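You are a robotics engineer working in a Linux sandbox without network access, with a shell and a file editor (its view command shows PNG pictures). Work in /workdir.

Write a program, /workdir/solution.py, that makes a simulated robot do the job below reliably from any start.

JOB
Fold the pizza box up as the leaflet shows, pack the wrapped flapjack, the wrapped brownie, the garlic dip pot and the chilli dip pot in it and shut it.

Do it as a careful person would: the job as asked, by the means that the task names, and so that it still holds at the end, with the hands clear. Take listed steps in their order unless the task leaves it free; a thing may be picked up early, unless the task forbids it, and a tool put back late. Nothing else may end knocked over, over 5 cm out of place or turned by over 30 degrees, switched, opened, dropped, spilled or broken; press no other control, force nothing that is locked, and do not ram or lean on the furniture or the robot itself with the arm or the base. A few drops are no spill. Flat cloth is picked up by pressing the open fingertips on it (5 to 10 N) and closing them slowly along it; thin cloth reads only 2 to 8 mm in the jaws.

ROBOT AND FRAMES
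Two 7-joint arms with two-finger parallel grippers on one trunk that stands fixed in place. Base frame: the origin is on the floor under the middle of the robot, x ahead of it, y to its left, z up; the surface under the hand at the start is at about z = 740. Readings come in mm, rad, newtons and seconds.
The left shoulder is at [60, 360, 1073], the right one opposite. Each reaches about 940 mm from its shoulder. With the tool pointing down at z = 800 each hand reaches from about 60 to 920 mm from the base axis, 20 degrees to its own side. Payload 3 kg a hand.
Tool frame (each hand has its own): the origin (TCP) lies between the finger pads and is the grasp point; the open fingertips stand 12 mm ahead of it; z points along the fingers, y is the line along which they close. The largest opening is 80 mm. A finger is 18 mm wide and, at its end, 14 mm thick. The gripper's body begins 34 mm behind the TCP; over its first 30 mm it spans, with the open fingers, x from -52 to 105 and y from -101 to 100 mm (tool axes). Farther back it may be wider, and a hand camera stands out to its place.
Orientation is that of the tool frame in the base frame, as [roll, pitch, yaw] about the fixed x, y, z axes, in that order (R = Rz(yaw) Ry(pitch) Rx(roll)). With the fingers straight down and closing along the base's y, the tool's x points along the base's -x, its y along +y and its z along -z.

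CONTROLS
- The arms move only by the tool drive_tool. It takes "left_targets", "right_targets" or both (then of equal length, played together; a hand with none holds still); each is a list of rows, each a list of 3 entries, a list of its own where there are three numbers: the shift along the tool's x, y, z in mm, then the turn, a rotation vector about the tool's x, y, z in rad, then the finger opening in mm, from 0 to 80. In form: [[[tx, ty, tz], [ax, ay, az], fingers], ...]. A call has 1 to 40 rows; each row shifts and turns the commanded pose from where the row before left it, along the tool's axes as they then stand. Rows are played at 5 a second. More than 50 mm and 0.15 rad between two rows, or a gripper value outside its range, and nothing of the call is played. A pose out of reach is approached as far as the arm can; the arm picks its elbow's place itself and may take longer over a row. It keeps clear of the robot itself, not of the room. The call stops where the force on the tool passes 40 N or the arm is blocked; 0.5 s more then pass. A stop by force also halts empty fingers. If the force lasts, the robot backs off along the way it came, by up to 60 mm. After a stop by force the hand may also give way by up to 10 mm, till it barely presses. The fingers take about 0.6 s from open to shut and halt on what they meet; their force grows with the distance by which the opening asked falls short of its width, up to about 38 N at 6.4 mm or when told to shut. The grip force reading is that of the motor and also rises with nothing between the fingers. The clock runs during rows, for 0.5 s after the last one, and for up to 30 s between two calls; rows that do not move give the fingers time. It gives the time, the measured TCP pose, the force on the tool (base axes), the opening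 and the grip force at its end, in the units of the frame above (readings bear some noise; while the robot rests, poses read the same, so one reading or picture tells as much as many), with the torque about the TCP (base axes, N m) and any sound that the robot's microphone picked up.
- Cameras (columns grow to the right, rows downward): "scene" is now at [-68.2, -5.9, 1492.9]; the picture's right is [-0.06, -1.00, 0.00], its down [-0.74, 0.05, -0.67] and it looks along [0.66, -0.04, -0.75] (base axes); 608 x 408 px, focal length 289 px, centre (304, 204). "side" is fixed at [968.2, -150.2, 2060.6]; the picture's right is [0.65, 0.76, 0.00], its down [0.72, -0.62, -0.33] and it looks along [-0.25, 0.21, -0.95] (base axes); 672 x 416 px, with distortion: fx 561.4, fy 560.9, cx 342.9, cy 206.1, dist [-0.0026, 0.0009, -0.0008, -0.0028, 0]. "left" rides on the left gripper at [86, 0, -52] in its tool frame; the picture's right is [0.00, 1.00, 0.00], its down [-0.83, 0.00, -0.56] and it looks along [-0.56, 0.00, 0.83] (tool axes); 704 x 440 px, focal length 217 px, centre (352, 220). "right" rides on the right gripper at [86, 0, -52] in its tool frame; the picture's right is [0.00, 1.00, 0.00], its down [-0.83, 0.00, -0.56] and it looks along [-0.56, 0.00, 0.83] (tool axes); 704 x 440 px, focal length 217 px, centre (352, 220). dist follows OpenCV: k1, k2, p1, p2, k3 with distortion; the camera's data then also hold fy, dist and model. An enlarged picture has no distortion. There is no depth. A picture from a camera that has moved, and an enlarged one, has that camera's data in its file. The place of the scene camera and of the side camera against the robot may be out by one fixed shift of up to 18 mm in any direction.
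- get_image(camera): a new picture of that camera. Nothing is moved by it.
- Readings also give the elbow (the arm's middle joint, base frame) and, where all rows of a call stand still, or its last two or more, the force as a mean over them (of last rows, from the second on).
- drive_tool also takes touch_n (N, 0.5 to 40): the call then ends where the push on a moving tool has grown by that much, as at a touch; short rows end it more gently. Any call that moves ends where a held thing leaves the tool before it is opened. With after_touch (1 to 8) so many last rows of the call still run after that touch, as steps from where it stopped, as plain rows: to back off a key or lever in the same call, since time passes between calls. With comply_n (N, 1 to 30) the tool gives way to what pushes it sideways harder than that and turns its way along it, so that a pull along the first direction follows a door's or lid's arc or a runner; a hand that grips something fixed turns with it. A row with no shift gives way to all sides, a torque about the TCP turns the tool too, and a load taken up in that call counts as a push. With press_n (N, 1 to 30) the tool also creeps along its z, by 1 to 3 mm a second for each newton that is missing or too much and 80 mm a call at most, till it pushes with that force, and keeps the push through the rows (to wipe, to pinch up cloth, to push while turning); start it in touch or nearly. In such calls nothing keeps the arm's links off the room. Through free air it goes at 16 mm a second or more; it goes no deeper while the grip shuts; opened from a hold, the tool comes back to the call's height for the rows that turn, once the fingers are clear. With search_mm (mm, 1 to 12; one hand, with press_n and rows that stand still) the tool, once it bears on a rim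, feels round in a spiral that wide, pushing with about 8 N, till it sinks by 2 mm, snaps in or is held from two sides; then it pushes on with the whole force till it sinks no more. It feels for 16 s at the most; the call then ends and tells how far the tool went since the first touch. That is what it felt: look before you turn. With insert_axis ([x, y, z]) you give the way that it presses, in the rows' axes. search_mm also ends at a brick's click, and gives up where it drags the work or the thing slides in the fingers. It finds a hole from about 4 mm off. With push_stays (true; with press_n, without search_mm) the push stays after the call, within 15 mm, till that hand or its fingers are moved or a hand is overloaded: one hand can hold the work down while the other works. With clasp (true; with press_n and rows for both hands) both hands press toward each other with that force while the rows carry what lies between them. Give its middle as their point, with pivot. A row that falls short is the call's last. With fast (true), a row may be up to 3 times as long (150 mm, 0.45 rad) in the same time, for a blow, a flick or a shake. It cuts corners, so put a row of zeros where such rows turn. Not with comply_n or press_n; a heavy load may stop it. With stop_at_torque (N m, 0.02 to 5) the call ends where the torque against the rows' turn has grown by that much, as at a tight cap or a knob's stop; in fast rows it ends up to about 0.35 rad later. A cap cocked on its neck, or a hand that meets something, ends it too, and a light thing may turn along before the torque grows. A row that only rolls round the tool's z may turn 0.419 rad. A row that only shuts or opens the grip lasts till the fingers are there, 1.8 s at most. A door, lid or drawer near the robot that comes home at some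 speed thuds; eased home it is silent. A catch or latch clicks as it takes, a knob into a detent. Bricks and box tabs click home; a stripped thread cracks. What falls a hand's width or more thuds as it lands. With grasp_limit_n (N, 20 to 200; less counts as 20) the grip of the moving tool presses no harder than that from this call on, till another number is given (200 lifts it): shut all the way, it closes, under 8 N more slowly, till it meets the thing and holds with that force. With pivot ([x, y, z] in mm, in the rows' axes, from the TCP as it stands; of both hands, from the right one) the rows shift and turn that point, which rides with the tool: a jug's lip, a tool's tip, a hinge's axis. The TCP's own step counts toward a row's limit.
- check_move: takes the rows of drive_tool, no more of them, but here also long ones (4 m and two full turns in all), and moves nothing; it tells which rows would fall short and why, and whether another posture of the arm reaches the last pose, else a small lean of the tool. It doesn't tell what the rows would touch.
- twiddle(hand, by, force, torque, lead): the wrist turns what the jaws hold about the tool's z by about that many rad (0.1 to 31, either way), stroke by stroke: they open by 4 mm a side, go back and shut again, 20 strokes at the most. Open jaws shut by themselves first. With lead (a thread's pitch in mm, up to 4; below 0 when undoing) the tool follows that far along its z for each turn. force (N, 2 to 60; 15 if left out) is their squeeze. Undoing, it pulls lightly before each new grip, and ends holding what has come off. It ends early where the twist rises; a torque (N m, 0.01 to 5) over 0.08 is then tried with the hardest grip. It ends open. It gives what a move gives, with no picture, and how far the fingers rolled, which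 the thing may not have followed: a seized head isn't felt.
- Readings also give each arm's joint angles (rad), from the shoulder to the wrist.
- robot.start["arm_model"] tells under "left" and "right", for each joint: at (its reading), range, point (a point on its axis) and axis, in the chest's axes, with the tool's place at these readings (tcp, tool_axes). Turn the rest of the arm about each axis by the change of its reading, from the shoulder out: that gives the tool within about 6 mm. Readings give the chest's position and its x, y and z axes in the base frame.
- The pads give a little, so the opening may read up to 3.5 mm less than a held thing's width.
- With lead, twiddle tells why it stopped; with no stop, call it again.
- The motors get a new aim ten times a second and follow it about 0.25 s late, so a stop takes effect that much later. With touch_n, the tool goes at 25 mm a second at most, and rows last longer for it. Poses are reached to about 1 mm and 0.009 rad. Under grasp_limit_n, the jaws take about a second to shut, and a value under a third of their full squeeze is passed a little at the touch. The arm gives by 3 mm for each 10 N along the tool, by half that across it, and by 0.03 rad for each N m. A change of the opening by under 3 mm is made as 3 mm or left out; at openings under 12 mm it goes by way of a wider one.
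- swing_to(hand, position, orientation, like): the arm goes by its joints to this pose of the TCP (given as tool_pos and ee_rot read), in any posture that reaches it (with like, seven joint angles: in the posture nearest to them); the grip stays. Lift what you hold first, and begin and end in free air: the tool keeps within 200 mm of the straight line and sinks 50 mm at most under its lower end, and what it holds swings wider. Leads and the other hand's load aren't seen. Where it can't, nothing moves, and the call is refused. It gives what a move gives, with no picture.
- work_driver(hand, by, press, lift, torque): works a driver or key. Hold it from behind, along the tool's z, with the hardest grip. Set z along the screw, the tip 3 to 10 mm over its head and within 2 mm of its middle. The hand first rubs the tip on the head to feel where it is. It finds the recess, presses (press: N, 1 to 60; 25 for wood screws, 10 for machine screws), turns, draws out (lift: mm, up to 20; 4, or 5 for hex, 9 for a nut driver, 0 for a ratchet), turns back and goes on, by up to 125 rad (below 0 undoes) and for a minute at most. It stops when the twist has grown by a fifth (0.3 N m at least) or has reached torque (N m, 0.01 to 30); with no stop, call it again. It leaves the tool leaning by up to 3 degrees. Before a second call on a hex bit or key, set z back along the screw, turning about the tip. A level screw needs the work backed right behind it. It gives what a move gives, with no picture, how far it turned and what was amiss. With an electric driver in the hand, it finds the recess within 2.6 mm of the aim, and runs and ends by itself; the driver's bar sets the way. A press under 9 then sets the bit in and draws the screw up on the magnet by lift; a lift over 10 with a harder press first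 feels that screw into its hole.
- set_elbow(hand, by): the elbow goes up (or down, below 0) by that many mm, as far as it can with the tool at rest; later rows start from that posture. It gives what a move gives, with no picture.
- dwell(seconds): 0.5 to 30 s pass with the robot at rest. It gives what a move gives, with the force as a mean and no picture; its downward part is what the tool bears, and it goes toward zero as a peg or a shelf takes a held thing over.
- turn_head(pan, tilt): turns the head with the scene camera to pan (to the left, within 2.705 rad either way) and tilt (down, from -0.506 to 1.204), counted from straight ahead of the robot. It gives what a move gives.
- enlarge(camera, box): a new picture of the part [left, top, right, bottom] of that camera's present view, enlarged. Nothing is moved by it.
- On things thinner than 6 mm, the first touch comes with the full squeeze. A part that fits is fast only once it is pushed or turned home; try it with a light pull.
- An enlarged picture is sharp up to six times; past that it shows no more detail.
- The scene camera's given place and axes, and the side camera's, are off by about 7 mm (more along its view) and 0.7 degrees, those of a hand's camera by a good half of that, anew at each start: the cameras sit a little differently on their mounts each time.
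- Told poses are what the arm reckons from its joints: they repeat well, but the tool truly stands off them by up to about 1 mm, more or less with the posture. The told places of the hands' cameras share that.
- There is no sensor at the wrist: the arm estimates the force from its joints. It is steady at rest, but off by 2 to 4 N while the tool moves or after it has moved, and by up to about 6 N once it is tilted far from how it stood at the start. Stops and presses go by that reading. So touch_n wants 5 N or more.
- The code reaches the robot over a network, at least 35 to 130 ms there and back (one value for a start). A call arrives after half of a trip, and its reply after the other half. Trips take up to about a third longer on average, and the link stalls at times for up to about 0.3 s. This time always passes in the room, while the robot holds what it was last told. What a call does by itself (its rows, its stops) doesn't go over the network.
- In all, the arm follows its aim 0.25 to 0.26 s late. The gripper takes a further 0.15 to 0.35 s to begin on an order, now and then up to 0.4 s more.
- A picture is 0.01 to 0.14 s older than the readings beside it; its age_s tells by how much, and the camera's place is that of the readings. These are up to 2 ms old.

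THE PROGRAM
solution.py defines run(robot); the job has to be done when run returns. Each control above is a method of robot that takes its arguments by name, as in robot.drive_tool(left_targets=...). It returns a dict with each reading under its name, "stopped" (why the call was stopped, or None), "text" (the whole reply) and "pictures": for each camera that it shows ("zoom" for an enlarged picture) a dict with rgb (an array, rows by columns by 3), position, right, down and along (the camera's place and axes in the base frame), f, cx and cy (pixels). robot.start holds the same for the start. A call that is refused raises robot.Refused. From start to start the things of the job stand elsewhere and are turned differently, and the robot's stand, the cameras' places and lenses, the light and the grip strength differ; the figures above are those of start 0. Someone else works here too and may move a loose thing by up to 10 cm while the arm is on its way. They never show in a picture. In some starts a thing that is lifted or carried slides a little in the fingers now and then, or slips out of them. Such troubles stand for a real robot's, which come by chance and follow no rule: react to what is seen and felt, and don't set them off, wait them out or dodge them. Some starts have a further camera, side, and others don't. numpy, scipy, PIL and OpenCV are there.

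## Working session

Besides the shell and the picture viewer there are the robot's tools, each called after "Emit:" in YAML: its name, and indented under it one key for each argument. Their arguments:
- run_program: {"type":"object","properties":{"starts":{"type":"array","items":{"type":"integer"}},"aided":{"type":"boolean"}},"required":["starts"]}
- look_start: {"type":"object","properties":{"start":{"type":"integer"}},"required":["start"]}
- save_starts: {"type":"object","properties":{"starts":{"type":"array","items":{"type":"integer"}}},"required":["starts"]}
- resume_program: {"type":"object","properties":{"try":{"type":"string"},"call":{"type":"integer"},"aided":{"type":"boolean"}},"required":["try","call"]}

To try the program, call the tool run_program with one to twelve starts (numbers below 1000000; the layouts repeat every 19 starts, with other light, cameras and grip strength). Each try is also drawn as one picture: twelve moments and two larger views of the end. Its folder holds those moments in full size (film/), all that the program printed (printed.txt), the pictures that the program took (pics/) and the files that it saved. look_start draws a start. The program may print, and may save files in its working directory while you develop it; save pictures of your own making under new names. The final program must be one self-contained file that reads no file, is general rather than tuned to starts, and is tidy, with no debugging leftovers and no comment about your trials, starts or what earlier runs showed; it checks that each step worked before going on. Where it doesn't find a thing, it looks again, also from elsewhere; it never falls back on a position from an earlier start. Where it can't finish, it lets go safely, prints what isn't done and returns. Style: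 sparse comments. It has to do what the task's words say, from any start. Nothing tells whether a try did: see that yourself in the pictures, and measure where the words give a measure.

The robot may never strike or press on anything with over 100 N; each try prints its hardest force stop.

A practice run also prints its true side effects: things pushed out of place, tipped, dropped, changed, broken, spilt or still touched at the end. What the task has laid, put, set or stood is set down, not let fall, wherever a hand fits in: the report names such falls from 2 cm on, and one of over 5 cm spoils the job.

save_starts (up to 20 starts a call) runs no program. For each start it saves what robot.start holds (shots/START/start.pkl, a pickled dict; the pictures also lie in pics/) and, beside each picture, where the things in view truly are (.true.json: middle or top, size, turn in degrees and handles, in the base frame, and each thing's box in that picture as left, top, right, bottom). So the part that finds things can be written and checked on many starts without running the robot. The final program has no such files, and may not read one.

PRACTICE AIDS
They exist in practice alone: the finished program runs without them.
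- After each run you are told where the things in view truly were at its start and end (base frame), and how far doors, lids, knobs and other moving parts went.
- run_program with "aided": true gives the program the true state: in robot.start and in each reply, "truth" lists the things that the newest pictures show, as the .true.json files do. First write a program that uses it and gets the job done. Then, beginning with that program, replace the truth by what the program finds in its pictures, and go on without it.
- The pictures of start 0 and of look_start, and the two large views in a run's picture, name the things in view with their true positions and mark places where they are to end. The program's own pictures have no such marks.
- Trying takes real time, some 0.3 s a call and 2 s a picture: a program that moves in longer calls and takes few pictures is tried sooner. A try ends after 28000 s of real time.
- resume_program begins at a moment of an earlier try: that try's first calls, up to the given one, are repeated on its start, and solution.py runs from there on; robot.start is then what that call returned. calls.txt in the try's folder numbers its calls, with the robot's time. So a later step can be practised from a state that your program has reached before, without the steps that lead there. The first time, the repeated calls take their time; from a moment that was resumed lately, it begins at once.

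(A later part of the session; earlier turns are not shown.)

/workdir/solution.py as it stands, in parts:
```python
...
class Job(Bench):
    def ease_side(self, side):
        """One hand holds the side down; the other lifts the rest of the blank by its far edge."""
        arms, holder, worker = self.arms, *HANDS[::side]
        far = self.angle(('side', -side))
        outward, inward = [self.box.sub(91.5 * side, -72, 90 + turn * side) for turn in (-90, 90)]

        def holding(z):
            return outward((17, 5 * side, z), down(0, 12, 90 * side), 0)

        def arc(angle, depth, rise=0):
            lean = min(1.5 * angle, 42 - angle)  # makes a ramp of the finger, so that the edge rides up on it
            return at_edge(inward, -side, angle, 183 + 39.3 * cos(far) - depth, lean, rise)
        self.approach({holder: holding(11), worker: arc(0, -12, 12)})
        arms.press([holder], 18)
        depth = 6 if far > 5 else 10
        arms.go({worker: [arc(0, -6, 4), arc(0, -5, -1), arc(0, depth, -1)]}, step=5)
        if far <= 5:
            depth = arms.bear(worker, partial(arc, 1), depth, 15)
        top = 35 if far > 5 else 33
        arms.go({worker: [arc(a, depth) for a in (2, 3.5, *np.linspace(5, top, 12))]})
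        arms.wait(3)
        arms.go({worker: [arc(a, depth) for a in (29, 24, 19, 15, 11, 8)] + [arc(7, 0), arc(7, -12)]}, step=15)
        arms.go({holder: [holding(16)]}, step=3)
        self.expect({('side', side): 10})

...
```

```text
truly, at the start (base frame, mm): pizza box middle [626.0, 213.0, 741.0], turned 34.0 degrees; wrapped flapjack middle [630.0, -80.0, 761.0], turned -95.0 degrees; pizza box inside top [625.0, 214.0, 743.0], turned 34.0 degrees; wrapped brownie middle [706.0, -86.0, 763.0], turned -95.0 degrees; garlic dip pot middle [552.0, -31.0, 765.0], turned -95.0 degrees; chilli dip pot middle [546.0, -115.0, 765.0], turned -95.0 degrees; small flame crown middle [565.0, -360.0, 757.0], turned -90.0 degrees; burner cap middle [645.0, -360.0, 748.0], turned -90.0 degrees; green board middle [629.0, -80.0, 745.0], turned -95.0 degrees; pizza box back wall middle [561.0, 310.0, 741.0], turned to 0.0 degrees (shut 90.0, open 0.0); pizza box left back ear middle [470.0, 247.0, 741.0], turned to 0.0 degrees (shut 90.0, open 0.0); pizza box left side middle [534.0, 151.0, 741.0], turned to 0.0 degrees (shut 90.0, open 0.0); burner head middle [600.0, -470.0, 765.0], turned -90.0 degrees; pizza box right back ear middle [654.0, 371.0, 741.0], turned to 0.0 degrees (shut 90.0, open 0.0); pizza box right side middle [718.0, 275.0, 741.0], turned to 0.0 degrees (shut 90.0, open 0.0); pizza box lid middle [500.0, 402.0, 741.0], turned to 0.0 degrees (shut 90.0, open 0.0)
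truly, at the end (base frame, mm): pizza box middle [566.0, 222.0, 741.0], turned 83.0 degrees; wrapped flapjack middle [630.0, -80.0, 761.0], turned -95.0 degrees; pizza box inside top [564.0, 222.0, 743.0], turned 83.0 degrees; wrapped brownie middle [706.0, -86.0, 763.0], turned -95.0 degrees; garlic dip pot middle [552.0, -31.0, 765.0], turned -95.0 degrees; chilli dip pot middle [546.0, -115.0, 765.0], turned -95.0 degrees; pizza box right side middle [580.0, 331.0, 747.0], turned to 15.2 degrees (shut 90.0, open 0.0); pizza box left side middle [552.0, 112.0, 745.0], turned to 10.8 degrees (shut 90.0, open 0.0); pizza box right back ear middle [465.0, 346.0, 747.0], turned to 0.5 degrees (shut 90.0, open 0.0); pizza box left front ear middle [668.0, 97.0, 745.0], turned to 0.3 degrees (shut 90.0, open 0.0); pizza box right front ear middle [696.0, 316.0, 747.0], turned to 1.3 degrees (shut 90.0, open 0.0); pizza box left back ear middle [437.0, 127.0, 745.0], turned to 0.0 degrees (shut 90.0, open 0.0); green board middle [629.0, -80.0, 745.0], turned -95.0 degrees; pizza box back wall middle [450.0, 236.0, 742.0], turned to 0.0 degrees (shut 90.0, open 0.0); pizza box front wall middle [681.0, 207.0, 742.0], turned to 1.1 degrees (shut 90.0, open 0.0); pizza box wall top middle [704.0, 204.0, 742.0], turned to -0.0 degrees (shut 90.0, open 0.0)
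truly, parts that move: pizza box back wall turns from 90 (shut) to 0 (open) degrees: 0 at the start, 0 to 9.1 on the way, 0 at the end; pizza box left back ear turns from 90 (shut) to 0 (open) degrees: 0 at the start, 0 to 0.1 on the way, 0 at the end; pizza box left side turns from 90 (shut) to 0 (open) degrees: 0 at the start, 0 to 32 on the way, 10.8 at the end; pizza box right back ear turns from 90 (shut) to 0 (open) degrees: 0 at the start, 0 to 0.5 on the way, 0.5 at the end; pizza box right side turns from 90 (shut) to 0 (open) degrees: 0 at the start, 0 to 32.1 on the way, 15.2 at the end; pizza box lid turns from 90 (shut) to 0 (open) degrees: 0 at the start, 0 to 0 on the way, -0 at the end; pizza box left lid wing turns from 90 (shut) to 0 (open) degrees: 0 at the start, 0 to 1.4 on the way, 1.4 at the end; pizza box left front ear turns from 90 (shut) to 0 (open) degrees: 0 at the start, 0 to 0.3 on the way, 0.3 at the end

start 115: the program ran to its end; ended at 152 s after 99 calls; force stops 0; side effects: none; picture: runs/094_start115/film.png
truly, at the start (base frame, mm): pizza box middle [602.0, 187.0, 741.0], turned 29.0 degrees; wrapped flapjack middle [574.0, -168.0, 761.0], turned 142.0 degrees; pizza box inside top [601.0, 189.0, 743.0], turned 29.0 degrees; wrapped brownie middle [526.0, -228.0, 763.0], turned 142.0 degrees; garlic dip pot middle [657.0, -131.0, 765.0], turned 142.0 degrees; chilli dip pot middle [591.0, -79.0, 765.0], turned 142.0 degrees; small flame crown middle [515.0, -360.0, 757.0], turned -90.0 degrees; burner cap middle [595.0, -360.0, 748.0], turned -90.0 degrees; green board middle [575.0, -167.0, 745.0], turned 142.0 degrees; burner head middle [550.0, -470.0, 765.0], turned -90.0 degrees; drip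 dish middle [375.0, -435.0, 749.0], turned -90.0 degrees; pizza box left back ear middle [449.0, 233.0, 741.0], turned to 0.0 degrees (shut 90.0, open 0.0); pizza box back wall middle [545.0, 289.0, 741.0], turned to 0.0 degrees (shut 90.0, open 0.0); pizza box left lid wing middle [401.0, 338.0, 741.0], turned to 0.0 degrees (shut 90.0, open 0.0); pizza box left side middle [505.0, 133.0, 741.0], turned to 0.0 degrees (shut 90.0, open 0.0); pizza box lid middle [491.0, 385.0, 741.0], turned to 0.0 degrees (shut 90.0, open 0.0)
truly, at the end (base frame, mm): pizza box middle [553.0, 252.0, 742.0], turned 88.0 degrees; wrapped flapjack middle [574.0, -168.0, 761.0], turned 142.0 degrees; pizza box inside top [551.0, 253.0, 743.0], turned 88.0 degrees; wrapped brownie middle [526.0, -228.0, 763.0], turned 142.0 degrees; garlic dip pot middle [657.0, -131.0, 765.0], turned 142.0 degrees; chilli dip pot middle [591.0, -79.0, 765.0], turned 142.0 degrees; pizza box right side middle [558.0, 363.0, 747.0], turned to 15.0 degrees (shut 90.0, open 0.0); pizza box left side middle [548.0, 142.0, 745.0], turned to 10.5 degrees (shut 90.0, open 0.0); pizza box right back ear middle [442.0, 368.0, 747.0], turned to 0.1 degrees (shut 90.0, open 0.0); pizza box left front ear middle [666.0, 137.0, 745.0], turned to 0.2 degrees (shut 90.0, open 0.0); pizza box right front ear middle [675.0, 358.0, 747.0], turned to 0.2 degrees (shut 90.0, open 0.0); pizza box left back ear middle [433.0, 147.0, 745.0], turned to 0.2 degrees (shut 90.0, open 0.0); pizza box back wall middle [437.0, 258.0, 741.0], turned to -0.0 degrees (shut 90.0, open 0.0); pizza box front wall middle [669.0, 247.0, 742.0], turned to 1.2 degrees (shut 90.0, open 0.0); pizza box wall top middle [692.0, 246.0, 742.0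], turned to -0.0 degrees (shut 90.0, open 0.0); pizza box inner wall middle [714.0, 245.0, 743.0], turned to -0.0 degrees (shut 90.0, open 0.0)
truly, parts that move: pizza box left back ear turns from 90 (shut) to 0 (open) degrees: 0 at the start, 0 to 0.3 on the way, 0.2 at the end; pizza box back wall turns from 90 (shut) to 0 (open) degrees: 0 at the start, 0 to 9 on the way, -0 at the end; pizza box left lid wing turns from 90 (shut) to 0 (open) degrees: 0 at the start, 0 to 1.4 on the way, 1.4 at the end; pizza box left side turns from 90 (shut) to 0 (open) degrees: 0 at the start, 0 to 31.5 on the way, 10.5 at the end; pizza box lid turns from 90 (shut) to 0 (open) degrees: 0 at the start, 0 to 0 on the way, -0 at the end; pizza box left front ear turns from 90 (shut) to 0 (open) degrees: 0 at the start, -0.1 to 0.2 on the way, 0.2 at the end; pizza box right back ear turns from 90 (shut) to 0 (open) degrees: 0 at the start, 0 to 0.2 on the way, 0.1 at the end; pizza box right lid wing turns from 90 (shut) to 0 (open) degrees: 0 at the start, 0 to 1.4 on the way, 1.4 at the end

start 108: the program ran to its end; ended at 132 s after 90 calls; force stops 0; side effects: none; picture: runs/094_start108/film.png
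truly, at the start (base frame, mm): pizza box middle [570.0, 190.0, 741.0], turned 60.0 degrees; wrapped flapjack middle [517.0, -103.0, 761.0], turned -93.0 degrees; pizza box inside top [569.0, 191.0, 743.0], turned 60.0 degrees; wrapped brownie middle [594.0, -107.0, 763.0], turned -93.0 degrees; garlic dip pot middle [439.0, -56.0, 765.0], turned -93.0 degrees; chilli dip pot middle [434.0, -140.0, 765.0], turned -93.0 degrees; small flame crown middle [515.0, -360.0, 757.0], turned -90.0 degrees; green board middle [516.0, -102.0, 745.0], turned -93.0 degrees; burner cap middle [595.0, -360.0, 748.0], turned -90.0 degrees; pizza box right side middle [627.0, 286.0, 741.0], turned to 0.0 degrees (shut 90.0, open 0.0); pizza box right back ear middle [527.0, 344.0, 741.0], turned to 0.0 degrees (shut 90.0, open 0.0); pizza box back wall middle [470.0, 249.0, 741.0], turned to 0.0 degrees (shut 90.0, open 0.0); pizza box right front ear middle [728.0, 227.0, 741.0], turned to 0.0 degrees (shut 90.0, open 0.0); pizza box front wall middle [671.0, 132.0, 741.0], turned to -0.0 degrees (shut 90.0, open 0.0); drip dish middle [375.0, -435.0, 749.0], turned -90.0 degrees; burner head middle [550.0, -470.0, 765.0], turned -90.0 degrees
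truly, at the end (base frame, mm): pizza box middle [564.0, 251.0, 742.0], turned 80.0 degrees; wrapped flapjack middle [517.0, -103.0, 761.0], turned -93.0 degrees; pizza box inside top [562.0, 251.0, 743.0], turned 80.0 degrees; wrapped brownie middle [594.0, -107.0, 763.0], turned -93.0 degrees; garlic dip pot middle [439.0, -56.0, 765.0], turned -93.0 degrees; chilli dip pot middle [434.0, -140.0, 765.0], turned -93.0 degrees; pizza box right side middle [582.0, 360.0, 747.0], turned to 15.2 degrees (shut 90.0, open 0.0); pizza box left side middle [545.0, 141.0, 745.0], turned to 10.7 degrees (shut 90.0, open 0.0); pizza box right back ear middle [468.0, 378.0, 747.0], turned to 0.3 degrees (shut 90.0, open 0.0); pizza box left front ear middle [661.0, 122.0, 745.0], turned to 0.2 degrees (shut 90.0, open 0.0); pizza box left back ear middle [432.0, 161.0, 745.0], turned to 0.1 degrees (shut 90.0, open 0.0); pizza box right front ear middle [698.0, 340.0, 747.0], turned to 0.3 degrees (shut 90.0, open 0.0); pizza box front wall middle [679.0, 231.0, 742.0], turned to 1.1 degrees (shut 90.0, open 0.0); pizza box back wall middle [449.0, 270.0, 742.0], turned to -0.0 degrees (shut 90.0, open 0.0); pizza box wall top middle [701.0, 227.0, 742.0], turned to -0.0 degrees (shut 90.0, open 0.0); pizza box inner wall middle [723.0, 224.0, 743.0], turned to -0.0 degrees (shut 90.0, open 0.0)
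truly, parts that move: pizza box right side turns from 90 (shut) to 0 (open) degrees: 0 at the start, 0 to 32.1 on the way, 15.2 at the end; pizza box right back ear turns from 90 (shut) to 0 (open) degrees: 0 at the start, 0 to 0.3 on the way, 0.3 at the end; pizza box back wall turns from 90 (shut) to 0 (open) degrees: 0 at the start, 0 to 9.1 on the way, -0 at the end; pizza box right front ear turns from 90 (shut) to 0 (open) degrees: 0 at the start, 0 to 0.3 on the way, 0.3 at the end; pizza box front wall turns from 90 (shut) to 0 (open) degrees: -0 at the start, -0 to 2 on the way, 1.1 at the end; pizza box left side turns from 90 (shut) to 0 (open) degrees: 0 at the start, 0 to 32 on the way, 10.7 at the end; pizza box lid turns from 90 (shut) to 0 (open) degrees: 0 at the start, 0 to 0 on the way, 0 at the end; pizza box right lid wing turns from 90 (shut) to 0 (open) degrees: 0 at the start, 0 to 1.4 on the way, 1.4 at the end

start 112: the program ran to its end; ended at 133 s after 89 calls; force stops 0; side effects: none; picture: runs/094_start112/film.png
truly, at the start (base frame, mm): pizza box middle [631.0, 217.0, 741.0], turned 125.0 degrees; wrapped flapjack middle [607.0, -171.0, 761.0], turned -108.0 degrees; pizza box inside top [630.0, 216.0, 743.0], turned 125.0 degrees; wrapped brownie middle [680.0, -195.0, 763.0], turned -108.0 degrees; garlic dip pot middle [544.0, -105.0, 765.0], turned -108.0 degrees; chilli dip pot middle [517.0, -185.0, 765.0], turned -108.0 degrees; small flame crown middle [565.0, -360.0, 757.0], turned -90.0 degrees; green board middle [606.0, -170.0, 745.0], turned -108.0 degrees; burner cap middle [645.0, -360.0, 748.0], turned -90.0 degrees; pizza box right side middle [567.0, 308.0, 741.0], turned to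 0.0 degrees (shut 90.0, open 0.0); pizza box right back ear middle [473.0, 241.0, 741.0], turned to 0.0 degrees (shut 90.0, open 0.0); pizza box back wall middle [536.0, 150.0, 741.0], turned to 0.0 degrees (shut 90.0, open 0.0); pizza box right front ear middle [664.0, 375.0, 741.0], turned to 0.0 degrees (shut 90.0, open 0.0); burner head middle [600.0, -470.0, 765.0], turned -90.0 degrees; drip dish middle [425.0, -435.0, 749.0], turned -90.0 degrees; pizza box front wall middle [726.0, 284.0, 741.0], turned to -0.0 degrees (shut 90.0, open 0.0)
truly, at the end (base frame, mm): pizza box middle [591.0, 220.0, 742.0], turned 86.0 degrees; wrapped flapjack middle [607.0, -171.0, 761.0], turned -108.0 degrees; pizza box inside top [590.0, 220.0, 743.0], turned 86.0 degrees; wrapped brownie middle [680.0, -195.0, 763.0], turned -108.0 degrees; garlic dip pot middle [544.0, -105.0, 765.0], turned -108.0 degrees; chilli dip pot middle [517.0, -185.0, 765.0], turned -108.0 degrees; pizza box right side middle [598.0, 330.0, 747.0], turned to 15.3 degrees (shut 90.0, open 0.0); pizza box left side middle [584.0, 110.0, 745.0], turned to 10.9 degrees (shut 90.0, open 0.0); pizza box right back ear middle [483.0, 337.0, 747.0], turned to 0.1 degrees (shut 90.0, open 0.0); pizza box left back ear middle [469.0, 117.0, 745.0], turned to 0.0 degrees (shut 90.0, open 0.0); pizza box left front ear middle [702.0, 102.0, 745.0], turned to 0.2 degrees (shut 90.0, open 0.0); pizza box right front ear middle [715.0, 323.0, 747.0], turned to 0.1 degrees (shut 90.0, open 0.0); pizza box back wall middle [475.0, 227.0, 741.0], turned to -0.0 degrees (shut 90.0, open 0.0); pizza box front wall middle [707.0, 213.0, 742.0], turned to 1.1 degrees (shut 90.0, open 0.0); pizza box right lid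 wing middle [368.0, 336.0, 742.0], turned to 1.4 degrees (shut 90.0, open 0.0); pizza box wall top middle [730.0, 211.0, 742.0], turned to -0.0 degrees (shut 90.0, open 0.0)
truly, parts that move: pizza box right side turns from 90 (shut) to 0 (open) degrees: 0 at the start, 0 to 32.2 on the way, 15.3 at the end; pizza box right back ear turns from 90 (shut) to 0 (open) degrees: 0 at the start, 0 to 0.1 on the way, 0.1 at the end; pizza box back wall turns from 90 (shut) to 0 (open) degrees: 0 at the start, 0 to 9.1 on the way, -0 at the end; pizza box right front ear turns from 90 (shut) to 0 (open) degrees: 0 at the start, 0 to 0.1 on the way, 0.1 at the end; pizza box front wall turns from 90 (shut) to 0 (open) degrees: -0 at the start, -0 to 2 on the way, 1.1 at the end; pizza box left lid wing turns from 90 (shut) to 0 (open) degrees: 0 at the start, 0 to 1.4 on the way, 1.4 at the end; pizza box lid turns from 90 (shut) to 0 (open) degrees: 0 at the start, 0 to 0 on the way, -0 at the end; pizza box lid flap turns from 90 (shut) to 0 (open) degrees: 0 at the start, 0 to 0 on the way, -0 at the end

start 117: the program ran to its end; ended at 157 s after 104 calls; force stops 0; side effects: none; picture: runs/094_start117/film.png
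truly, at the start (base frame, mm): pizza box middle [633.0, 116.0, 741.0], turned 46.0 degrees; wrapped flapjack middle [555.0, -258.0, 761.0], turned -150.0 degrees; pizza box inside top [632.0, 117.0, 743.0], turned 46.0 degrees; wrapped brownie middle [594.0, -324.0, 763.0], turned -150.0 degrees; garlic dip pot middle [551.0, -167.0, 765.0], turned -150.0 degrees; chilli dip pot middle [478.0, -209.0, 765.0], turned -150.0 degrees; pizza box left back ear middle [473.0, 117.0, 741.0], turned to 0.0 degrees (shut 90.0, open 0.0); green board middle [555.0, -257.0, 745.0], turned -150.0 degrees; pizza box left lid wing middle [397.0, 203.0, 741.0], turned to 0.0 degrees (shut 90.0, open 0.0); pizza box left side middle [556.0, 36.0, 741.0], turned to 0.0 degrees (shut 90.0, open 0.0); pizza box back wall middle [550.0, 197.0, 741.0], turned to 0.0 degrees (shut 90.0, open 0.0); pizza box lid middle [470.0, 274.0, 741.0], turned to 0.0 degrees (shut 90.0, open 0.0); small flame crown middle [565.0, -460.0, 757.0], turned -90.0 degrees; pizza box left front ear middle [641.0, -45.0, 741.0], turned to 0.0 degrees (shut 90.0, open 0.0); burner cap middle [645.0, -460.0, 748.0], turned -90.0 degrees; pizza box lid flap middle [394.0, 348.0, 741.0], turned to 0.0 degrees (shut 90.0, open 0.0)
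truly, at the end (base frame, mm): pizza box middle [575.0, 151.0, 742.0], turned 89.0 degrees; wrapped flapjack middle [555.0, -258.0, 761.0], turned -150.0 degrees; pizza box inside top [573.0, 151.0, 743.0], turned 89.0 degrees; wrapped brownie middle [594.0, -324.0, 763.0], turned -150.0 degrees; garlic dip pot middle [551.0, -167.0, 765.0], turned -150.0 degrees; chilli dip pot middle [478.0, -209.0, 765.0], turned -150.0 degrees; pizza box right side middle [576.0, 261.0, 747.0], turned to 15.8 degrees (shut 90.0, open 0.0); pizza box left side middle [573.0, 40.0, 745.0], turned to 10.9 degrees (shut 90.0, open 0.0); pizza box right back ear middle [461.0, 262.0, 747.0], turned to 0.1 degrees (shut 90.0, open 0.0); pizza box left back ear middle [458.0, 42.0, 745.0], turned to 0.1 degrees (shut 90.0, open 0.0); pizza box left front ear middle [691.0, 39.0, 745.0], turned to 0.2 degrees (shut 90.0, open 0.0); pizza box right front ear middle [693.0, 260.0, 747.0], turned to 0.3 degrees (shut 90.0, open 0.0); pizza box back wall middle [458.0, 152.0, 742.0], turned to 0.0 degrees (shut 90.0, open 0.0); pizza box front wall middle [691.0, 150.0, 742.0], turned to 1.2 degrees (shut 90.0, open 0.0); pizza box wall top middle [714.0, 149.0, 742.0], turned to -0.0 degrees (shut 90.0, open 0.0); pizza box inner wall middle [736.0, 149.0, 743.0], turned to -0.0 degrees (shut 90.0, open 0.0)
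truly, parts that move: pizza box left back ear turns from 90 (shut) to 0 (open) degrees: 0 at the start, 0 to 0.2 on the way, 0.1 at the end; pizza box left lid wing turns from 90 (shut) to 0 (open) degrees: 0 at the start, 0 to 1.4 on the way, 1.4 at the end; pizza box left side turns from 90 (shut) to 0 (open) degrees: 0 at the start, 0 to 32.1 on the way, 10.9 at the end; pizza box back wall turns from 90 (shut) to 0 (open) degrees: 0 at the start, 0 to 9.4 on the way, 0 at the end; pizza box lid turns from 90 (shut) to 0 (open) degrees: 0 at the start, 0 to 0 on the way, -0 at the end; pizza box left front ear turns from 90 (shut) to 0 (open) degrees: 0 at the start, 0 to 0.2 on the way, 0.2 at the end; pizza box lid flap turns from 90 (shut) to 0 (open) degrees: 0 at the start, 0 to 0 on the way, -0 at the end; pizza box right lid wing turns from 90 (shut) to 0 (open) degrees: 0 at the start, 0 to 1.4 on the way, 1.4 at the end

start 26: the program ran to its end; ended at 130 s after 89 calls; force stops 0; side effects: none; picture: runs/094_start26/film.png
truly, at the start (base frame, mm): pizza box middle [605.0, 202.0, 741.0], turned 90.0 degrees; wrapped flapjack middle [553.0, -177.0, 761.0], turned -30.0 degrees; pizza box inside top [603.0, 202.0, 743.0], turned 90.0 degrees; wrapped brownie middle [591.0, -111.0, 763.0], turned -30.0 degrees; garlic dip pot middle [476.0, -226.0, 765.0], turned -30.0 degrees; chilli dip pot middle [549.0, -268.0, 765.0], turned -30.0 degrees; small flame crown middle [515.0, -410.0, 757.0], turned -90.0 degrees; green board middle [552.0, -178.0, 745.0], turned -30.0 degrees; burner cap middle [595.0, -410.0, 748.0], turned -90.0 degrees; pizza box right side middle [604.0, 314.0, 741.0], turned to 0.0 degrees (shut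 90.0, open 0.0); pizza box right front ear middle [722.0, 314.0, 741.0], turned to 0.0 degrees (shut 90.0, open 0.0); pizza box right back ear middle [489.0, 313.0, 741.0], turned to 0.0 degrees (shut 90.0, open 0.0); pizza box front wall middle [721.0, 203.0, 741.0], turned to -0.0 degrees (shut 90.0, open 0.0); pizza box wall top middle [744.0, 203.0, 741.0], turned to 0.0 degrees (shut 90.0, open 0.0); pizza box back wall middle [488.0, 202.0, 741.0], turned to 0.0 degrees (shut 90.0, open 0.0); pizza box inner wall middle [766.0, 203.0, 741.0], turned to 0.0 degrees (shut 90.0, open 0.0)
truly, at the end (base frame, mm): pizza box middle [576.0, 221.0, 742.0], turned 86.0 degrees; wrapped flapjack middle [553.0, -177.0, 761.0], turned -30.0 degrees; pizza box inside top [574.0, 221.0, 743.0], turned 86.0 degrees; wrapped brownie middle [591.0, -111.0, 763.0], turned -30.0 degrees; garlic dip pot middle [476.0, -226.0, 765.0], turned -30.0 degrees; chilli dip pot middle [549.0, -268.0, 765.0], turned -30.0 degrees; pizza box right side middle [584.0, 331.0, 747.0], turned to 15.2 degrees (shut 90.0, open 0.0); pizza box left side middle [567.0, 110.0, 745.0], turned to 10.9 degrees (shut 90.0, open 0.0); pizza box right back ear middle [469.0, 340.0, 747.0], turned to 0.0 degrees (shut 90.0, open 0.0); pizza box left front ear middle [684.0, 102.0, 745.0], turned to 0.2 degrees (shut 90.0, open 0.0); pizza box left back ear middle [452.0, 120.0, 745.0], turned to 0.0 degrees (shut 90.0, open 0.0); pizza box right front ear middle [701.0, 322.0, 747.0], turned to 0.2 degrees (shut 90.0, open 0.0); pizza box back wall middle [460.0, 230.0, 742.0], turned to -0.0 degrees (shut 90.0, open 0.0); pizza box front wall middle [692.0, 212.0, 742.0], turned to 1.1 degrees (shut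 90.0, open 0.0); pizza box wall top middle [714.0, 210.0, 742.0], turned to -0.0 degrees (shut 90.0, open 0.0); pizza box inner wall middle [737.0, 208.0, 743.0], turned to -0.0 degrees (shut 90.0, open 0.0)
truly, parts that move: pizza box right side turns from 90 (shut) to 0 (open) degrees: 0 at the start, 0 to 32.3 on the way, 15.2 at the end; pizza box right front ear turns from 90 (shut) to 0 (open) degrees: 0 at the start, 0 to 0.2 on the way, 0.2 at the end; pizza box right back ear turns from 90 (shut) to 0 (open) degrees: 0 at the start, 0 to 0 on the way, 0 at the end; pizza box front wall turns from 90 (shut) to 0 (open) degrees: -0 at the start, -0 to 2 on the way, 1.1 at the end; pizza box wall top turns from 90 (shut) to 0 (open) degrees: 0 at the start, 0 to 0 on the way, -0 at the end; pizza box back wall turns from 90 (shut) to 0 (open) degrees: 0 at the start, 0 to 9.2 on the way, -0 at the end; pizza box inner wall turns from 90 (shut) to 0 (open) degrees: 0 at the start, 0 to 0 on the way, -0 at the end; pizza box left back ear turns from 90 (shut) to 0 (open) degrees: 0 at the start, 0 to 0 on the way, 0 at the end

start 33: the program ran to its end; ended at 138 s after 89 calls; force stops 0; side effects: none; picture: runs/094_start33/film.png
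truly, at the start (base frame, mm): pizza box middle [621.0, 213.0, 741.0], turned 128.0 degrees; wrapped flapjack middle [616.0, -192.0, 761.0], turned 4.0 degrees; pizza box inside top [620.0, 212.0, 743.0], turned 128.0 degrees; wrapped brownie middle [611.0, -116.0, 763.0], turned 4.0 degrees; garlic dip pot middle [580.0, -276.0, 765.0], turned 4.0 degrees; chilli dip pot middle [664.0, -270.0, 765.0], turned 4.0 degrees; pizza box right back ear middle [461.0, 228.0, 741.0], turned to 0.0 degrees (shut 90.0, open 0.0); pizza box back wall middle [530.0, 141.0, 741.0], turned to 0.0 degrees (shut 90.0, open 0.0); pizza box right lid wing middle [377.0, 150.0, 741.0], turned to 0.0 degrees (shut 90.0, open 0.0); pizza box lid middle [443.0, 71.0, 741.0], turned to 0.0 degrees (shut 90.0, open 0.0); pizza box right side middle [552.0, 300.0, 741.0], turned to 0.0 degrees (shut 90.0, open 0.0); small flame crown middle [565.0, -410.0, 757.0], turned -90.0 degrees; green board middle [616.0, -193.0, 745.0], turned 4.0 degrees; pizza box left back ear middle [599.0, 54.0, 741.0], turned to 0.0 degrees (shut 90.0, open 0.0); pizza box left lid wing middle [504.0, -10.0, 741.0], turned to 0.0 degrees (shut 90.0, open 0.0); drip dish middle [425.0, -485.0, 749.0], turned -90.0 degrees
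truly, at the end (base frame, mm): pizza box middle [589.0, 202.0, 742.0], turned 90.0 degrees; wrapped flapjack middle [616.0, -192.0, 761.0], turned 4.0 degrees; pizza box inside top [587.0, 202.0, 743.0], turned 90.0 degrees; wrapped brownie middle [611.0, -116.0, 763.0], turned 4.0 degrees; garlic dip pot middle [580.0, -276.0, 765.0], turned 4.0 degrees; chilli dip pot middle [664.0, -270.0, 765.0], turned 4.0 degrees; pizza box right side middle [589.0, 312.0, 747.0], turned to 14.8 degrees (shut 90.0, open 0.0); pizza box left side middle [589.0, 91.0, 745.0], turned to 10.8 degrees (shut 90.0, open 0.0); pizza box right back ear middle [474.0, 312.0, 747.0], turned to 0.2 degrees (shut 90.0, open 0.0); pizza box left back ear middle [474.0, 91.0, 745.0], turned to 0.4 degrees (shut 90.0, open 0.0); pizza box right front ear middle [706.0, 312.0, 747.0], turned to 0.2 degrees (shut 90.0, open 0.0); pizza box left front ear middle [707.0, 91.0, 745.0], turned to 0.1 degrees (shut 90.0, open 0.0); pizza box back wall middle [473.0, 202.0, 741.0], turned to -0.0 degrees (shut 90.0, open 0.0); pizza box front wall middle [705.0, 202.0, 742.0], turned to 1.1 degrees (shut 90.0, open 0.0); pizza box wall top middle [728.0, 202.0, 742.0], turned to -0.0 degrees (shut 90.0, open 0.0); pizza box right lid wing middle [359.0, 303.0, 742.0], turned to 1.4 degrees (shut 90.0, open 0.0)
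truly, parts that move: pizza box right back ear turns from 90 (shut) to 0 (open) degrees: 0 at the start, 0 to 0.2 on the way, 0.2 at the end; pizza box back wall turns from 90 (shut) to 0 (open) degrees: 0 at the start, 0 to 9 on the way, -0 at the end; pizza box right lid wing turns from 90 (shut) to 0 (open) degrees: 0 at the start, 0 to 1.4 on the way, 1.4 at the end; pizza box lid turns from 90 (shut) to 0 (open) degrees: 0 at the start, 0 to 0 on the way, -0 at the end; pizza box right side turns from 90 (shut) to 0 (open) degrees: 0 at the start, 0 to 31.4 on the way, 14.8 at the end; pizza box left back ear turns from 90 (shut) to 0 (open) degrees: 0 at the start, 0 to 0.4 on the way, 0.4 at the end; pizza box left lid wing turns from 90 (shut) to 0 (open) degrees: 0 at the start, 0 to 1.4 on the way, 1.4 at the end; pizza box lid flap turns from 90 (shut) to 0 (open) degrees: 0 at the start, 0 to 0 on the way, -0 at the end

start 116: the program ran to its end; ended at 164 s after 102 calls; force stops 0; side effects: none; picture: runs/094_start116/film.png
truly, at the start (base frame, mm): pizza box middle [675.0, 82.0, 741.0], turned 3.0 degrees; wrapped flapjack middle [594.0, -236.0, 761.0], turned 65.0 degrees; pizza box inside top [675.0, 84.0, 743.0], turned 3.0 degrees; wrapped brownie middle [524.0, -204.0, 763.0], turned 65.0 degrees; garlic dip pot middle [650.0, -308.0, 765.0], turned 65.0 degrees; chilli dip pot middle [685.0, -232.0, 765.0], turned 65.0 degrees; pizza box left side middle [564.0, 75.0, 741.0], turned to 0.0 degrees (shut 90.0, open 0.0); pizza box left back ear middle [558.0, 191.0, 741.0], turned to 0.0 degrees (shut 90.0, open 0.0); pizza box left front ear middle [572.0, -42.0, 741.0], turned to 0.0 degrees (shut 90.0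, open 0.0); pizza box back wall middle [668.0, 198.0, 741.0], turned to 0.0 degrees (shut 90.0, open 0.0); pizza box front wall middle [682.0, -34.0, 741.0], turned to -0.0 degrees (shut 90.0, open 0.0); pizza box wall top middle [684.0, -57.0, 741.0], turned to 0.0 degrees (shut 90.0, open 0.0); pizza box left lid wing middle [560.0, 305.0, 741.0], turned to 0.0 degrees (shut 90.0, open 0.0); pizza box inner wall middle [685.0, -79.0, 741.0], turned to 0.0 degrees (shut 90.0, open 0.0); green board middle [595.0, -236.0, 745.0], turned 65.0 degrees; pizza box lid middle [662.0, 309.0, 741.0], turned to 0.0 degrees (shut 90.0, open 0.0)
truly, at the end (base frame, mm): pizza box middle [612.0, 81.0, 742.0], turned 84.0 degrees; wrapped flapjack middle [594.0, -236.0, 761.0], turned 65.0 degrees; pizza box inside top [611.0, 82.0, 743.0], turned 84.0 degrees; wrapped brownie middle [524.0, -204.0, 763.0], turned 65.0 degrees; garlic dip pot middle [650.0, -308.0, 765.0], turned 65.0 degrees; chilli dip pot middle [685.0, -232.0, 765.0], turned 65.0 degrees; pizza box left side middle [600.0, -29.0, 745.0], turned to 11.0 degrees (shut 90.0, open 0.0); pizza box right side middle [624.0, 191.0, 747.0], turned to 15.1 degrees (shut 90.0, open 0.0); pizza box right back ear middle [510.0, 203.0, 747.0], turned to 0.5 degrees (shut 90.0, open 0.0); pizza box left back ear middle [486.0, -16.0, 745.0], turned to 0.0 degrees (shut 90.0, open 0.0); pizza box left front ear middle [717.0, -41.0, 745.0], turned to 0.2 degrees (shut 90.0, open 0.0); pizza box back wall middle [497.0, 94.0, 742.0], turned to 0.0 degrees (shut 90.0, open 0.0); pizza box right front ear middle [741.0, 178.0, 747.0], turned to 1.3 degrees (shut 90.0, open 0.0); green board middle [595.0, -236.0, 745.0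], turned 65.0 degrees; pizza box right lid wing middle [395.0, 207.0, 742.0], turned to 1.4 degrees (shut 90.0, open 0.0); pizza box front wall middle [728.0, 69.0, 742.0], turned to 1.1 degrees (shut 90.0, open 0.0)
truly, parts that move: pizza box left side turns from 90 (shut) to 0 (open) degrees: 0 at the start, 0 to 32.3 on the way, 11 at the end; pizza box left back ear turns from 90 (shut) to 0 (open) degrees: 0 at the start, 0 to 0 on the way, 0 at the end; pizza box left front ear turns from 90 (shut) to 0 (open) degrees: 0 at the start, 0 to 0.2 on the way, 0.2 at the end; pizza box back wall turns from 90 (shut) to 0 (open) degrees: 0 at the start, 0 to 9.1 on the way, 0 at the end; pizza box front wall turns from 90 (shut) to 0 (open) degrees: -0 at the start, -0 to 2.1 on the way, 1.1 at the end; pizza box wall top turns from 90 (shut) to 0 (open) degrees: 0 at the start, 0 to 0 on the way, -0 at the end; pizza box left lid wing turns from 90 (shut) to 0 (open) degrees: 0 at the start, 0 to 1.4 on the way, 1.4 at the end; pizza box inner wall turns from 90 (shut) to 0 (open) degrees: 0 at the start, 0 to 0 on the way, -0 at the end

start 118: the program ran to its end; ended at 182 s after 119 calls; force stops 2, the hardest at 40 N; side effects: none; picture: runs/094_start118/film.png
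truly, at the start (base frame, mm): pizza box middle [596.0, 150.0, 741.0], turned -9.0 degrees; wrapped flapjack middle [497.0, -172.0, 761.0], turned -126.0 degrees; pizza box inside top [596.0, 152.0, 743.0], turned -9.0 degrees; wrapped brownie middle [560.0, -217.0, 763.0], turned -126.0 degrees; garlic dip pot middle [456.0, -91.0, 765.0], turned -126.0 degrees; chilli dip pot middle [407.0, -159.0, 765.0], turned -126.0 degrees; small flame crown middle [515.0, -360.0, 757.0], turned -90.0 degrees; burner cap middle [595.0, -360.0, 748.0], turned -90.0 degrees; burner head middle [550.0, -470.0, 765.0], turned -90.0 degrees; pizza box left side middle [486.0, 168.0, 741.0], turned to 0.0 degrees (shut 90.0, open 0.0); pizza box left back ear middle [504.0, 282.0, 741.0], turned to 0.0 degrees (shut 90.0, open 0.0); green board middle [497.0, -172.0, 745.0], turned -126.0 degrees; drip dish middle [375.0, -435.0, 749.0], turned -90.0 degrees; pizza box back wall middle [614.0, 265.0, 741.0], turned to -0.0 degrees (shut 90.0, open 0.0); pizza box left front ear middle [467.0, 52.0, 741.0], turned to 0.0 degrees (shut 90.0, open 0.0); pizza box left lid wing middle [531.0, 394.0, 741.0], turned to 0.0 degrees (shut 90.0, open 0.0)
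truly, at the end (base frame, mm): pizza box middle [562.0, 250.0, 742.0], turned 84.0 degrees; wrapped flapjack middle [497.0, -172.0, 761.0], turned -126.0 degrees; pizza box inside top [560.0, 250.0, 743.0], turned 84.0 degrees; wrapped brownie middle [560.0, -217.0, 763.0], turned -126.0 degrees; garlic dip pot middle [456.0, -91.0, 765.0], turned -126.0 degrees; chilli dip pot middle [407.0, -159.0, 765.0], turned -126.0 degrees; pizza box right side middle [574.0, 360.0, 746.0], turned to 14.6 degrees (shut 90.0, open 0.0); pizza box left side middle [550.0, 140.0, 745.0], turned to 10.6 degrees (shut 90.0, open 0.0); pizza box right back ear middle [459.0, 372.0, 746.0], turned to 0.1 degrees (shut 90.0, open 0.0); pizza box left front ear middle [667.0, 128.0, 745.0], turned to 0.2 degrees (shut 90.0, open 0.0); pizza box right front ear middle [691.0, 347.0, 746.0], turned to 0.2 degrees (shut 90.0, open 0.0); pizza box left back ear middle [435.0, 153.0, 745.0], turned to 0.1 degrees (shut 90.0, open 0.0); pizza box back wall middle [446.0, 263.0, 742.0], turned to -0.0 degrees (shut 90.0, open 0.0); pizza box front wall middle [678.0, 238.0, 742.0], turned to 1.2 degrees (shut 90.0, open 0.0); pizza box wall top middle [700.0, 235.0, 742.0], turned to -0.0 degrees (shut 90.0, open 0.0); pizza box inner wall middle [723.0, 233.0, 743.0], turned to -0.0 degrees (shut 90.0, open 0.0)
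truly, parts that move: pizza box left side turns from 90 (shut) to 0 (open) degrees: 0 at the start, 0 to 31.7 on the way, 10.6 at the end; pizza box left back ear turns from 90 (shut) to 0 (open) degrees: 0 at the start, 0 to 0.3 on the way, 0.1 at the end; pizza box back wall turns from 90 (shut) to 0 (open) degrees: -0 at the start, -0.1 to 8.9 on the way, -0 at the end; pizza box left front ear turns from 90 (shut) to 0 (open) degrees: 0 at the start, 0 to 0.2 on the way, 0.2 at the end; pizza box left lid wing turns from 90 (shut) to 0 (open) degrees: 0 at the start, 0 to 1.4 on the way, 1.4 at the end; pizza box inner wall turns from 90 (shut) to 0 (open) degrees: 0 at the start, 0 to 0 on the way, -0 at the end; pizza box wall top turns from 90 (shut) to 0 (open) degrees: 0 at the start, 0 to 0 on the way, -0 at the end; pizza box front wall turns from 90 (shut) to 0 (open) degrees: -0 at the start, -0 to 1.9 on the way, 1.2 at the end
moving the box: stopped in row 21 (right hand): the force on the tool passed its limit at 40 N (the readings a
moving the box: stopped in row 24 (right hand): the force on the tool passed its limit at 40 N (the readings a
```

```bash
cd /workdir && L=$(grep -n "np.linspace(5, top, 12)" solution.py | cut -d: -f1); cp keep_087.py solution.py; for d in runs/094_*; do echo "--- $d"; grep -E "ease_side:($L|$((L+1)))|PRINT|STOP|reach|survey @.*s [0-9]" $d/log.txt | sed -E 's/ +/ /g; s/\[ /[/g; s/ \]/]/g; s/ease_side/es/; s/== survey.*\] ([LR]s)/ => \1/; s/box=\[[^]]*\]//; s/(Fw|Bw)=[0-9.]*//g; s/wait:135<//' | cut -c1-120; done
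```

```text
--- runs/094_start100
[40 59] es:982 (lF[5 -2 14]) r[-86 -113 113]F[-1 1 0]o80 
[41 62] es:983 (lF[5 -2 15]) 
  => Rs 0/-0.0 
[61 93] es:982 (lF[8 1 16]) r[-89 -115 116]F[-9 1 6]o80   Ls=3.0 Rs=32.0
[62 96] es:983 (lF[8 1 16]) (rF[-9 1 6]) 
  => Rs 11/10.9 
[82 127] es:982 l[88 -112 124]F[4 -3 -1]o80 (rF[-6 3 21])   Ls=32.0 Rs=22.0
[83 131] es:983 (rF[-6 3 21]) 
  => Ls 11/10.8 
--- runs/094_start103
[41 56] es:982 (lF[6 2 14]) r[-86 -113 115]F[0 1 0]o80 
[42 60] es:983 (lF[6 2 13]) 
  => Rs 0/0.0 
[61 90] es:982 (lF[6 0 16]) r[-85 -113 115]F[-2 1 -1]o80 
[62 93] es:983 (lF[5 0 16]) 
  => Rs 0/-0.0 
[81 123] es:982 (lF[4 0 15]) r[-85 -114 114]F[0 1 1]o80 
[82 126] es:983 (lF[5 0 15]) 
  => Rs 0/-0.0 
[102 157] es:982 (lF[8 1 18]) r[-87 -114 113]F[-6 1 3]o80  Rs=32.6  Ls=2.9
[103 161] es:983 (lF[9 2 18]) 
  => Rs 11/11.2 
[121 189] es:982 l[87 -114 124]F[5 0 2]o80 (rF[-7 4 19])  Rs=22.3  Ls=32.3
[122 193] es:983 (rF[-7 5 20]) 
  => Ls 11/11.0 
--- runs/094_start104
[52 78] es:982 (lF[4 0 14]) r[-86 -114 113]F[2 2 -1]o80 
[53 82] es:983 (lF[4 0 15]) 
  => Rs 1/-0.0 
[73 112] es:982 (lF[11 0 13]) r[-88 -116 115]F[-9 0 5]o80  Ls=3.3  Rs=31.9
[74 116] es:983 (lF[10 0 13]) (rF[-9 0 5]) 
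  => Rs 11/10.7 
[92 144] es:982 l[88 -114 123]F[3 -2 1]o80 (rF[-2 2 17])  Ls=31.6  Rs=23.0
[93 147] es:983 (rF[-3 3 18]) 
  => Ls 10/10.7 
--- runs/094_start107
[36 49] press:217<slide:857 l[110 75 3]F[1 -1 0]o8g3 r[-110 -46 3]F[0 -1 1]o0g25 STOP stopped in row 6 (left hand): the 
PRINT moving the box: stopped in row 6 (left hand): the force on the tool passed its limit at 40 N (the readings are fro
[63 89] es:982 (lF[5 0 16]) r[-89 -113 114]F[-2 -2 -1]o79 
[64 93] es:983 (lF[6 1 16]) 
[83 121] es:982 (lF[9 0 15]) r[-91 -115 115]F[-12 -2 2]o80  Ls=3.1  Rs=31.6
[84 124] es:983 (lF[10 0 15]) (rF[-11 -2 2]) 
  => Rs 10/10.7 
[101 151] es:982 l[88 -113 123]F[6 -1 0]o80 (rF[-6 1 14])  Ls=31.7  Rs=22.6
[102 154] es:983 (rF[-7 1 15]) 
  => Ls 10/10.7 
--- runs/094_start108
[40 53] es:982 (lF[5 0 12]) r[-86 -113 115]F[-3 0 -1]o80 
[41 57] es:983 (lF[5 0 12]) 
  => Rs 0/-0.0 
[60 86] es:982 (lF[7 0 13]) r[-90 -115 116]F[-8 -2 1]o80  Rs=32.1  Ls=3.0
[61 90] es:983 (lF[7 0 13]) (rF[-7 -2 0]) 
  => Rs 10/10.9 
[80 118] es:982 l[88 -113 124]F[4 1 0]o80 (rF[-4 4 19])  Rs=21.5  Ls=31.9
[81 121] es:983 (rF[-5 4 19]) 
  => Ls 11/10.7 
--- runs/094_start112
[40 55] es:982 (lF[3 3 14]) r[-87 -114 114]F[-3 0 1]o80 
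[41 59] es:983 (lF[4 3 14]) 
  => Rs 0/-0.0 
[60 87] es:982 (lF[8 3 13]) r[-89 -114 114]F[-9 0 2]o80  Rs=32.2  Ls=2.9
[61 91] es:983 (lF[8 3 13]) (rF[-9 0 2]) 
  => Rs 11/11.0 
[79 118] es:982 l[87 -114 124]F[5 -1 -1]o80 (rF[-5 3 18])  Rs=22.9  Ls=32.0
[80 122] es:983 (rF[-6 4 18]) 
  => Ls 11/10.9 
--- runs/094_start115
[51 75] es:982 (lF[3 1 15]) r[-88 -113 115]F[-1 -2 2]o80 
[52 78] es:983 (lF[4 1 15]) 
[71 106] es:982 (lF[7 1 17]) r[-92 -116 118]F[-13 -4 6]o80   Ls=3.4 Rs=31.7
[72 110] es:983 (lF[7 2 17]) (rF[-13 -3 6]) 
  => Rs 10/10.7 
[89 137] es:982 l[88 -113 124]F[4 -1 1]o80 (rF[-6 2 14])   Ls=31.5 Rs=21.1
[90 141] es:983 (rF[-6 3 14]) 
  => Ls 9/10.5 
--- runs/094_start116
[53 81] es:982 (lF[7 -1 16]) r[-86 -113 115]F[0 2 -2]o80 
[54 85] es:983 (lF[7 -1 16]) 
  => Rs 0/-0.0 
[73 114] es:982 (lF[9 1 15]) r[-89 -114 115]F[-10 1 3]o80  Ls=3.1  Rs=32.0
[74 118] es:983 (lF[10 1 15]) (rF[-10 1 3]) 
  => Rs 11/10.9 
[92 147] es:982 l[87 -114 125]F[4 -1 0]o80 (rF[-4 4 14])  Ls=32.3  Rs=22.0
[93 151] es:983 (rF[-5 4 14]) 
  => Ls 11/11.0 
--- runs/094_start117
[52 74] es:982 (lF[5 2 16]) r[-86 -113 114]F[1 -2 -1]o80 
[53 78] es:983 (lF[5 2 15]) 
[74 109] es:982 (lF[10 1 19]) r[-88 -115 116]F[-6 -3 2]o80  Ls=3.0  Rs=32.9
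[75 112] es:983 (lF[10 1 20]) (rF[-6 -4 2]) 
  => Rs 11/11.4 
[94 142] es:982 l[86 -112 125]F[3 0 0]o80 (rF[-4 2 17])  Ls=32.1  Rs=22.3
[95 145] es:983 (rF[-4 2 17]) 
  => Ls 11/10.9 
--- runs/094_start118
[26 35] lead:847<slide:858 l[-143 162 4]F[1 0 2]o0g25 r[-40 -81 3]F[-2 -2 3]o10 STOP stopped in row 21 (right hand): the
PRINT moving the box: stopped in row 21 (right hand): the force on the tool passed its limit at 40 N (the readings are f
[39 57] lead:847<slide:858 l[39 179 3]F[-1 -2 2]o0g26 r[-23 -63 3]F[1 2 0]o6g3 STOP stopped in row 24 (right hand): the 
PRINT moving the box: stopped in row 24 (right hand): the force on the tool passed its limit at 40 N (the readings are f
[68 101] es:982 (lF[4 1 18]) r[-85 -114 113]F[1 1 1]o80 
[69 104] es:983 (lF[4 1 17]) 
  => Rs 0/0.5 
[90 136] es:982 (lF[6 0 17]) r[-91 -117 116]F[-15 1 7]o80  Ls=3.4  Rs=30.9
[91 139] es:983 (lF[6 0 17]) (rF[-15 0 7]) 
  => Rs 10/10.4 
[109 167] es:982 l[88 -112 124]F[3 -2 3]o80 (rF[-5 4 16])  Ls=31.6  Rs=23.4
[110 171] es:983 (rF[-6 4 17]) 
  => Ls 10/10.6 
--- runs/094_start26
[40 53] es:982 (lF[4 2 15]) r[-85 -113 113]F[-1 3 1]o80 
[41 57] es:983 (lF[4 2 14]) 
[60 85] es:982 (lF[9 1 15]) r[-89 -115 115]F[-10 3 6]o80  Rs=32.2  Ls=3.1
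[61 88] es:983 (lF[9 1 14]) (rF[-9 2 5]) 
  => Rs 10/10.9 
[79 116] es:982 l[87 -114 124]F[3 -1 -1]o80 (rF[-4 6 17])  Rs=22.7  Ls=32.2
[80 119] es:983 (rF[-5 7 17]) 
  => Ls 10/10.9 
--- runs/094_start33
[40 57] es:982 (lF[2 1 15]) r[-84 -112 113]F[0 0 0]o80 
[41 60] es:983 (lF[3 1 15]) 
  => Rs 0/-0.0 
[60 91] es:982 (lF[9 1 14]) r[-91 -115 118]F[-12 1 7]o80   Rs=31.3 Ls=3.4
[61 94] es:983 (lF[9 1 14]) (rF[-12 1 7]) 
  => Rs 10/10.6 
[79 122] es:982 l[88 -113 124]F[4 -2 1]o80 (rF[-4 4 16])   Rs=20.9 Ls=31.9
[80 126] es:983 (rF[-4 4 17]) 
  => Ls 11/10.8 
```

```bash
cd /workdir && for s in 103 100 112; do echo "--- $s"; ./R 094_start$s "ease_side:975" "left side eased" | grep -E "es|survey @" | grep -E "ease_side:(978|980|982)|survey @" | sed -E 's/ease_side/es/g' | cut -c1-150; done; grep -n "es:978" /dev/null; sed -n 975,982p runs/094_start103/solution.py 2>/dev/null; ls runs/094_start103
```

```text
--- 103
 == survey @51 [555.6 249.5 88.5] err [-1.4 -0.5 0.5] [0.97] Rs 0/0.0 
 == survey @71 [555.7 250.2 88.4] err [-2.3 -0.8 0.4] [0.96] Rs 0/-0.0 
 == survey @92 [556.1 251.2 88.3] err [-1.9 -0.8 0.3] [0.97] Rs 0/-0.0 
 == survey @112 [556.5 251.9 88.5] err [-1.5 -0.1 0.5] [0.96] Rs 11/11.2 
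 == survey @131 [557.2 251.1 88.3] err [-1.8 -0.9 0.3] [0.95] Ls 11/11.0 
--- 100
 == survey @51 [565.6 219.5 83.2] err [-0.4 -0.5 0.2] [0.95] Rs 0/-0.0 
 == survey @73 [564.5 221.3 82.9] err [-0.5 -0.7 -0.1] [0.94] Rs 11/10.9 
 == survey @92 [565.5 221.4 82.7] err [-0.5 -0.6 -0.3] [0.94] Ls 11/10.8 
--- 112
 == survey @50 [590.6 219. 86.5] err [-0.4 -1. -0.5] [0.95] Rs 0/-0.0 
 == survey @70 [590.8 219.8 86.6] err [-0.2 -1.2 -0.4] [0.95] Rs 11/11.0 
 == survey @89 [591.1 219. 86.3] err [0.1 -1. 0.3] [0.94] Ls 11/10.9 
        self.approach({holder: holding(11), worker: arc(0, -12, 12)})
        arms.press([holder], 18)
        depth = 6 if far > 5 else 10
        arms.go({worker: [arc(0, -6, 4), arc(0, -5, -1), arc(0, depth, -1)]}, step=5)
        if far <= 5:
            depth = arms.bear(worker, partial(arc, 1), depth, 15)
        top = 35 if far > 5 else 33
        arms.go({worker: [arc(a, depth) for a in (2, 3.5, *np.linspace(5, top, 12))]})
calls.txt
film
film.png
log.txt
pics
printed.txt
solution.py
states.pkl
views.pkl
```

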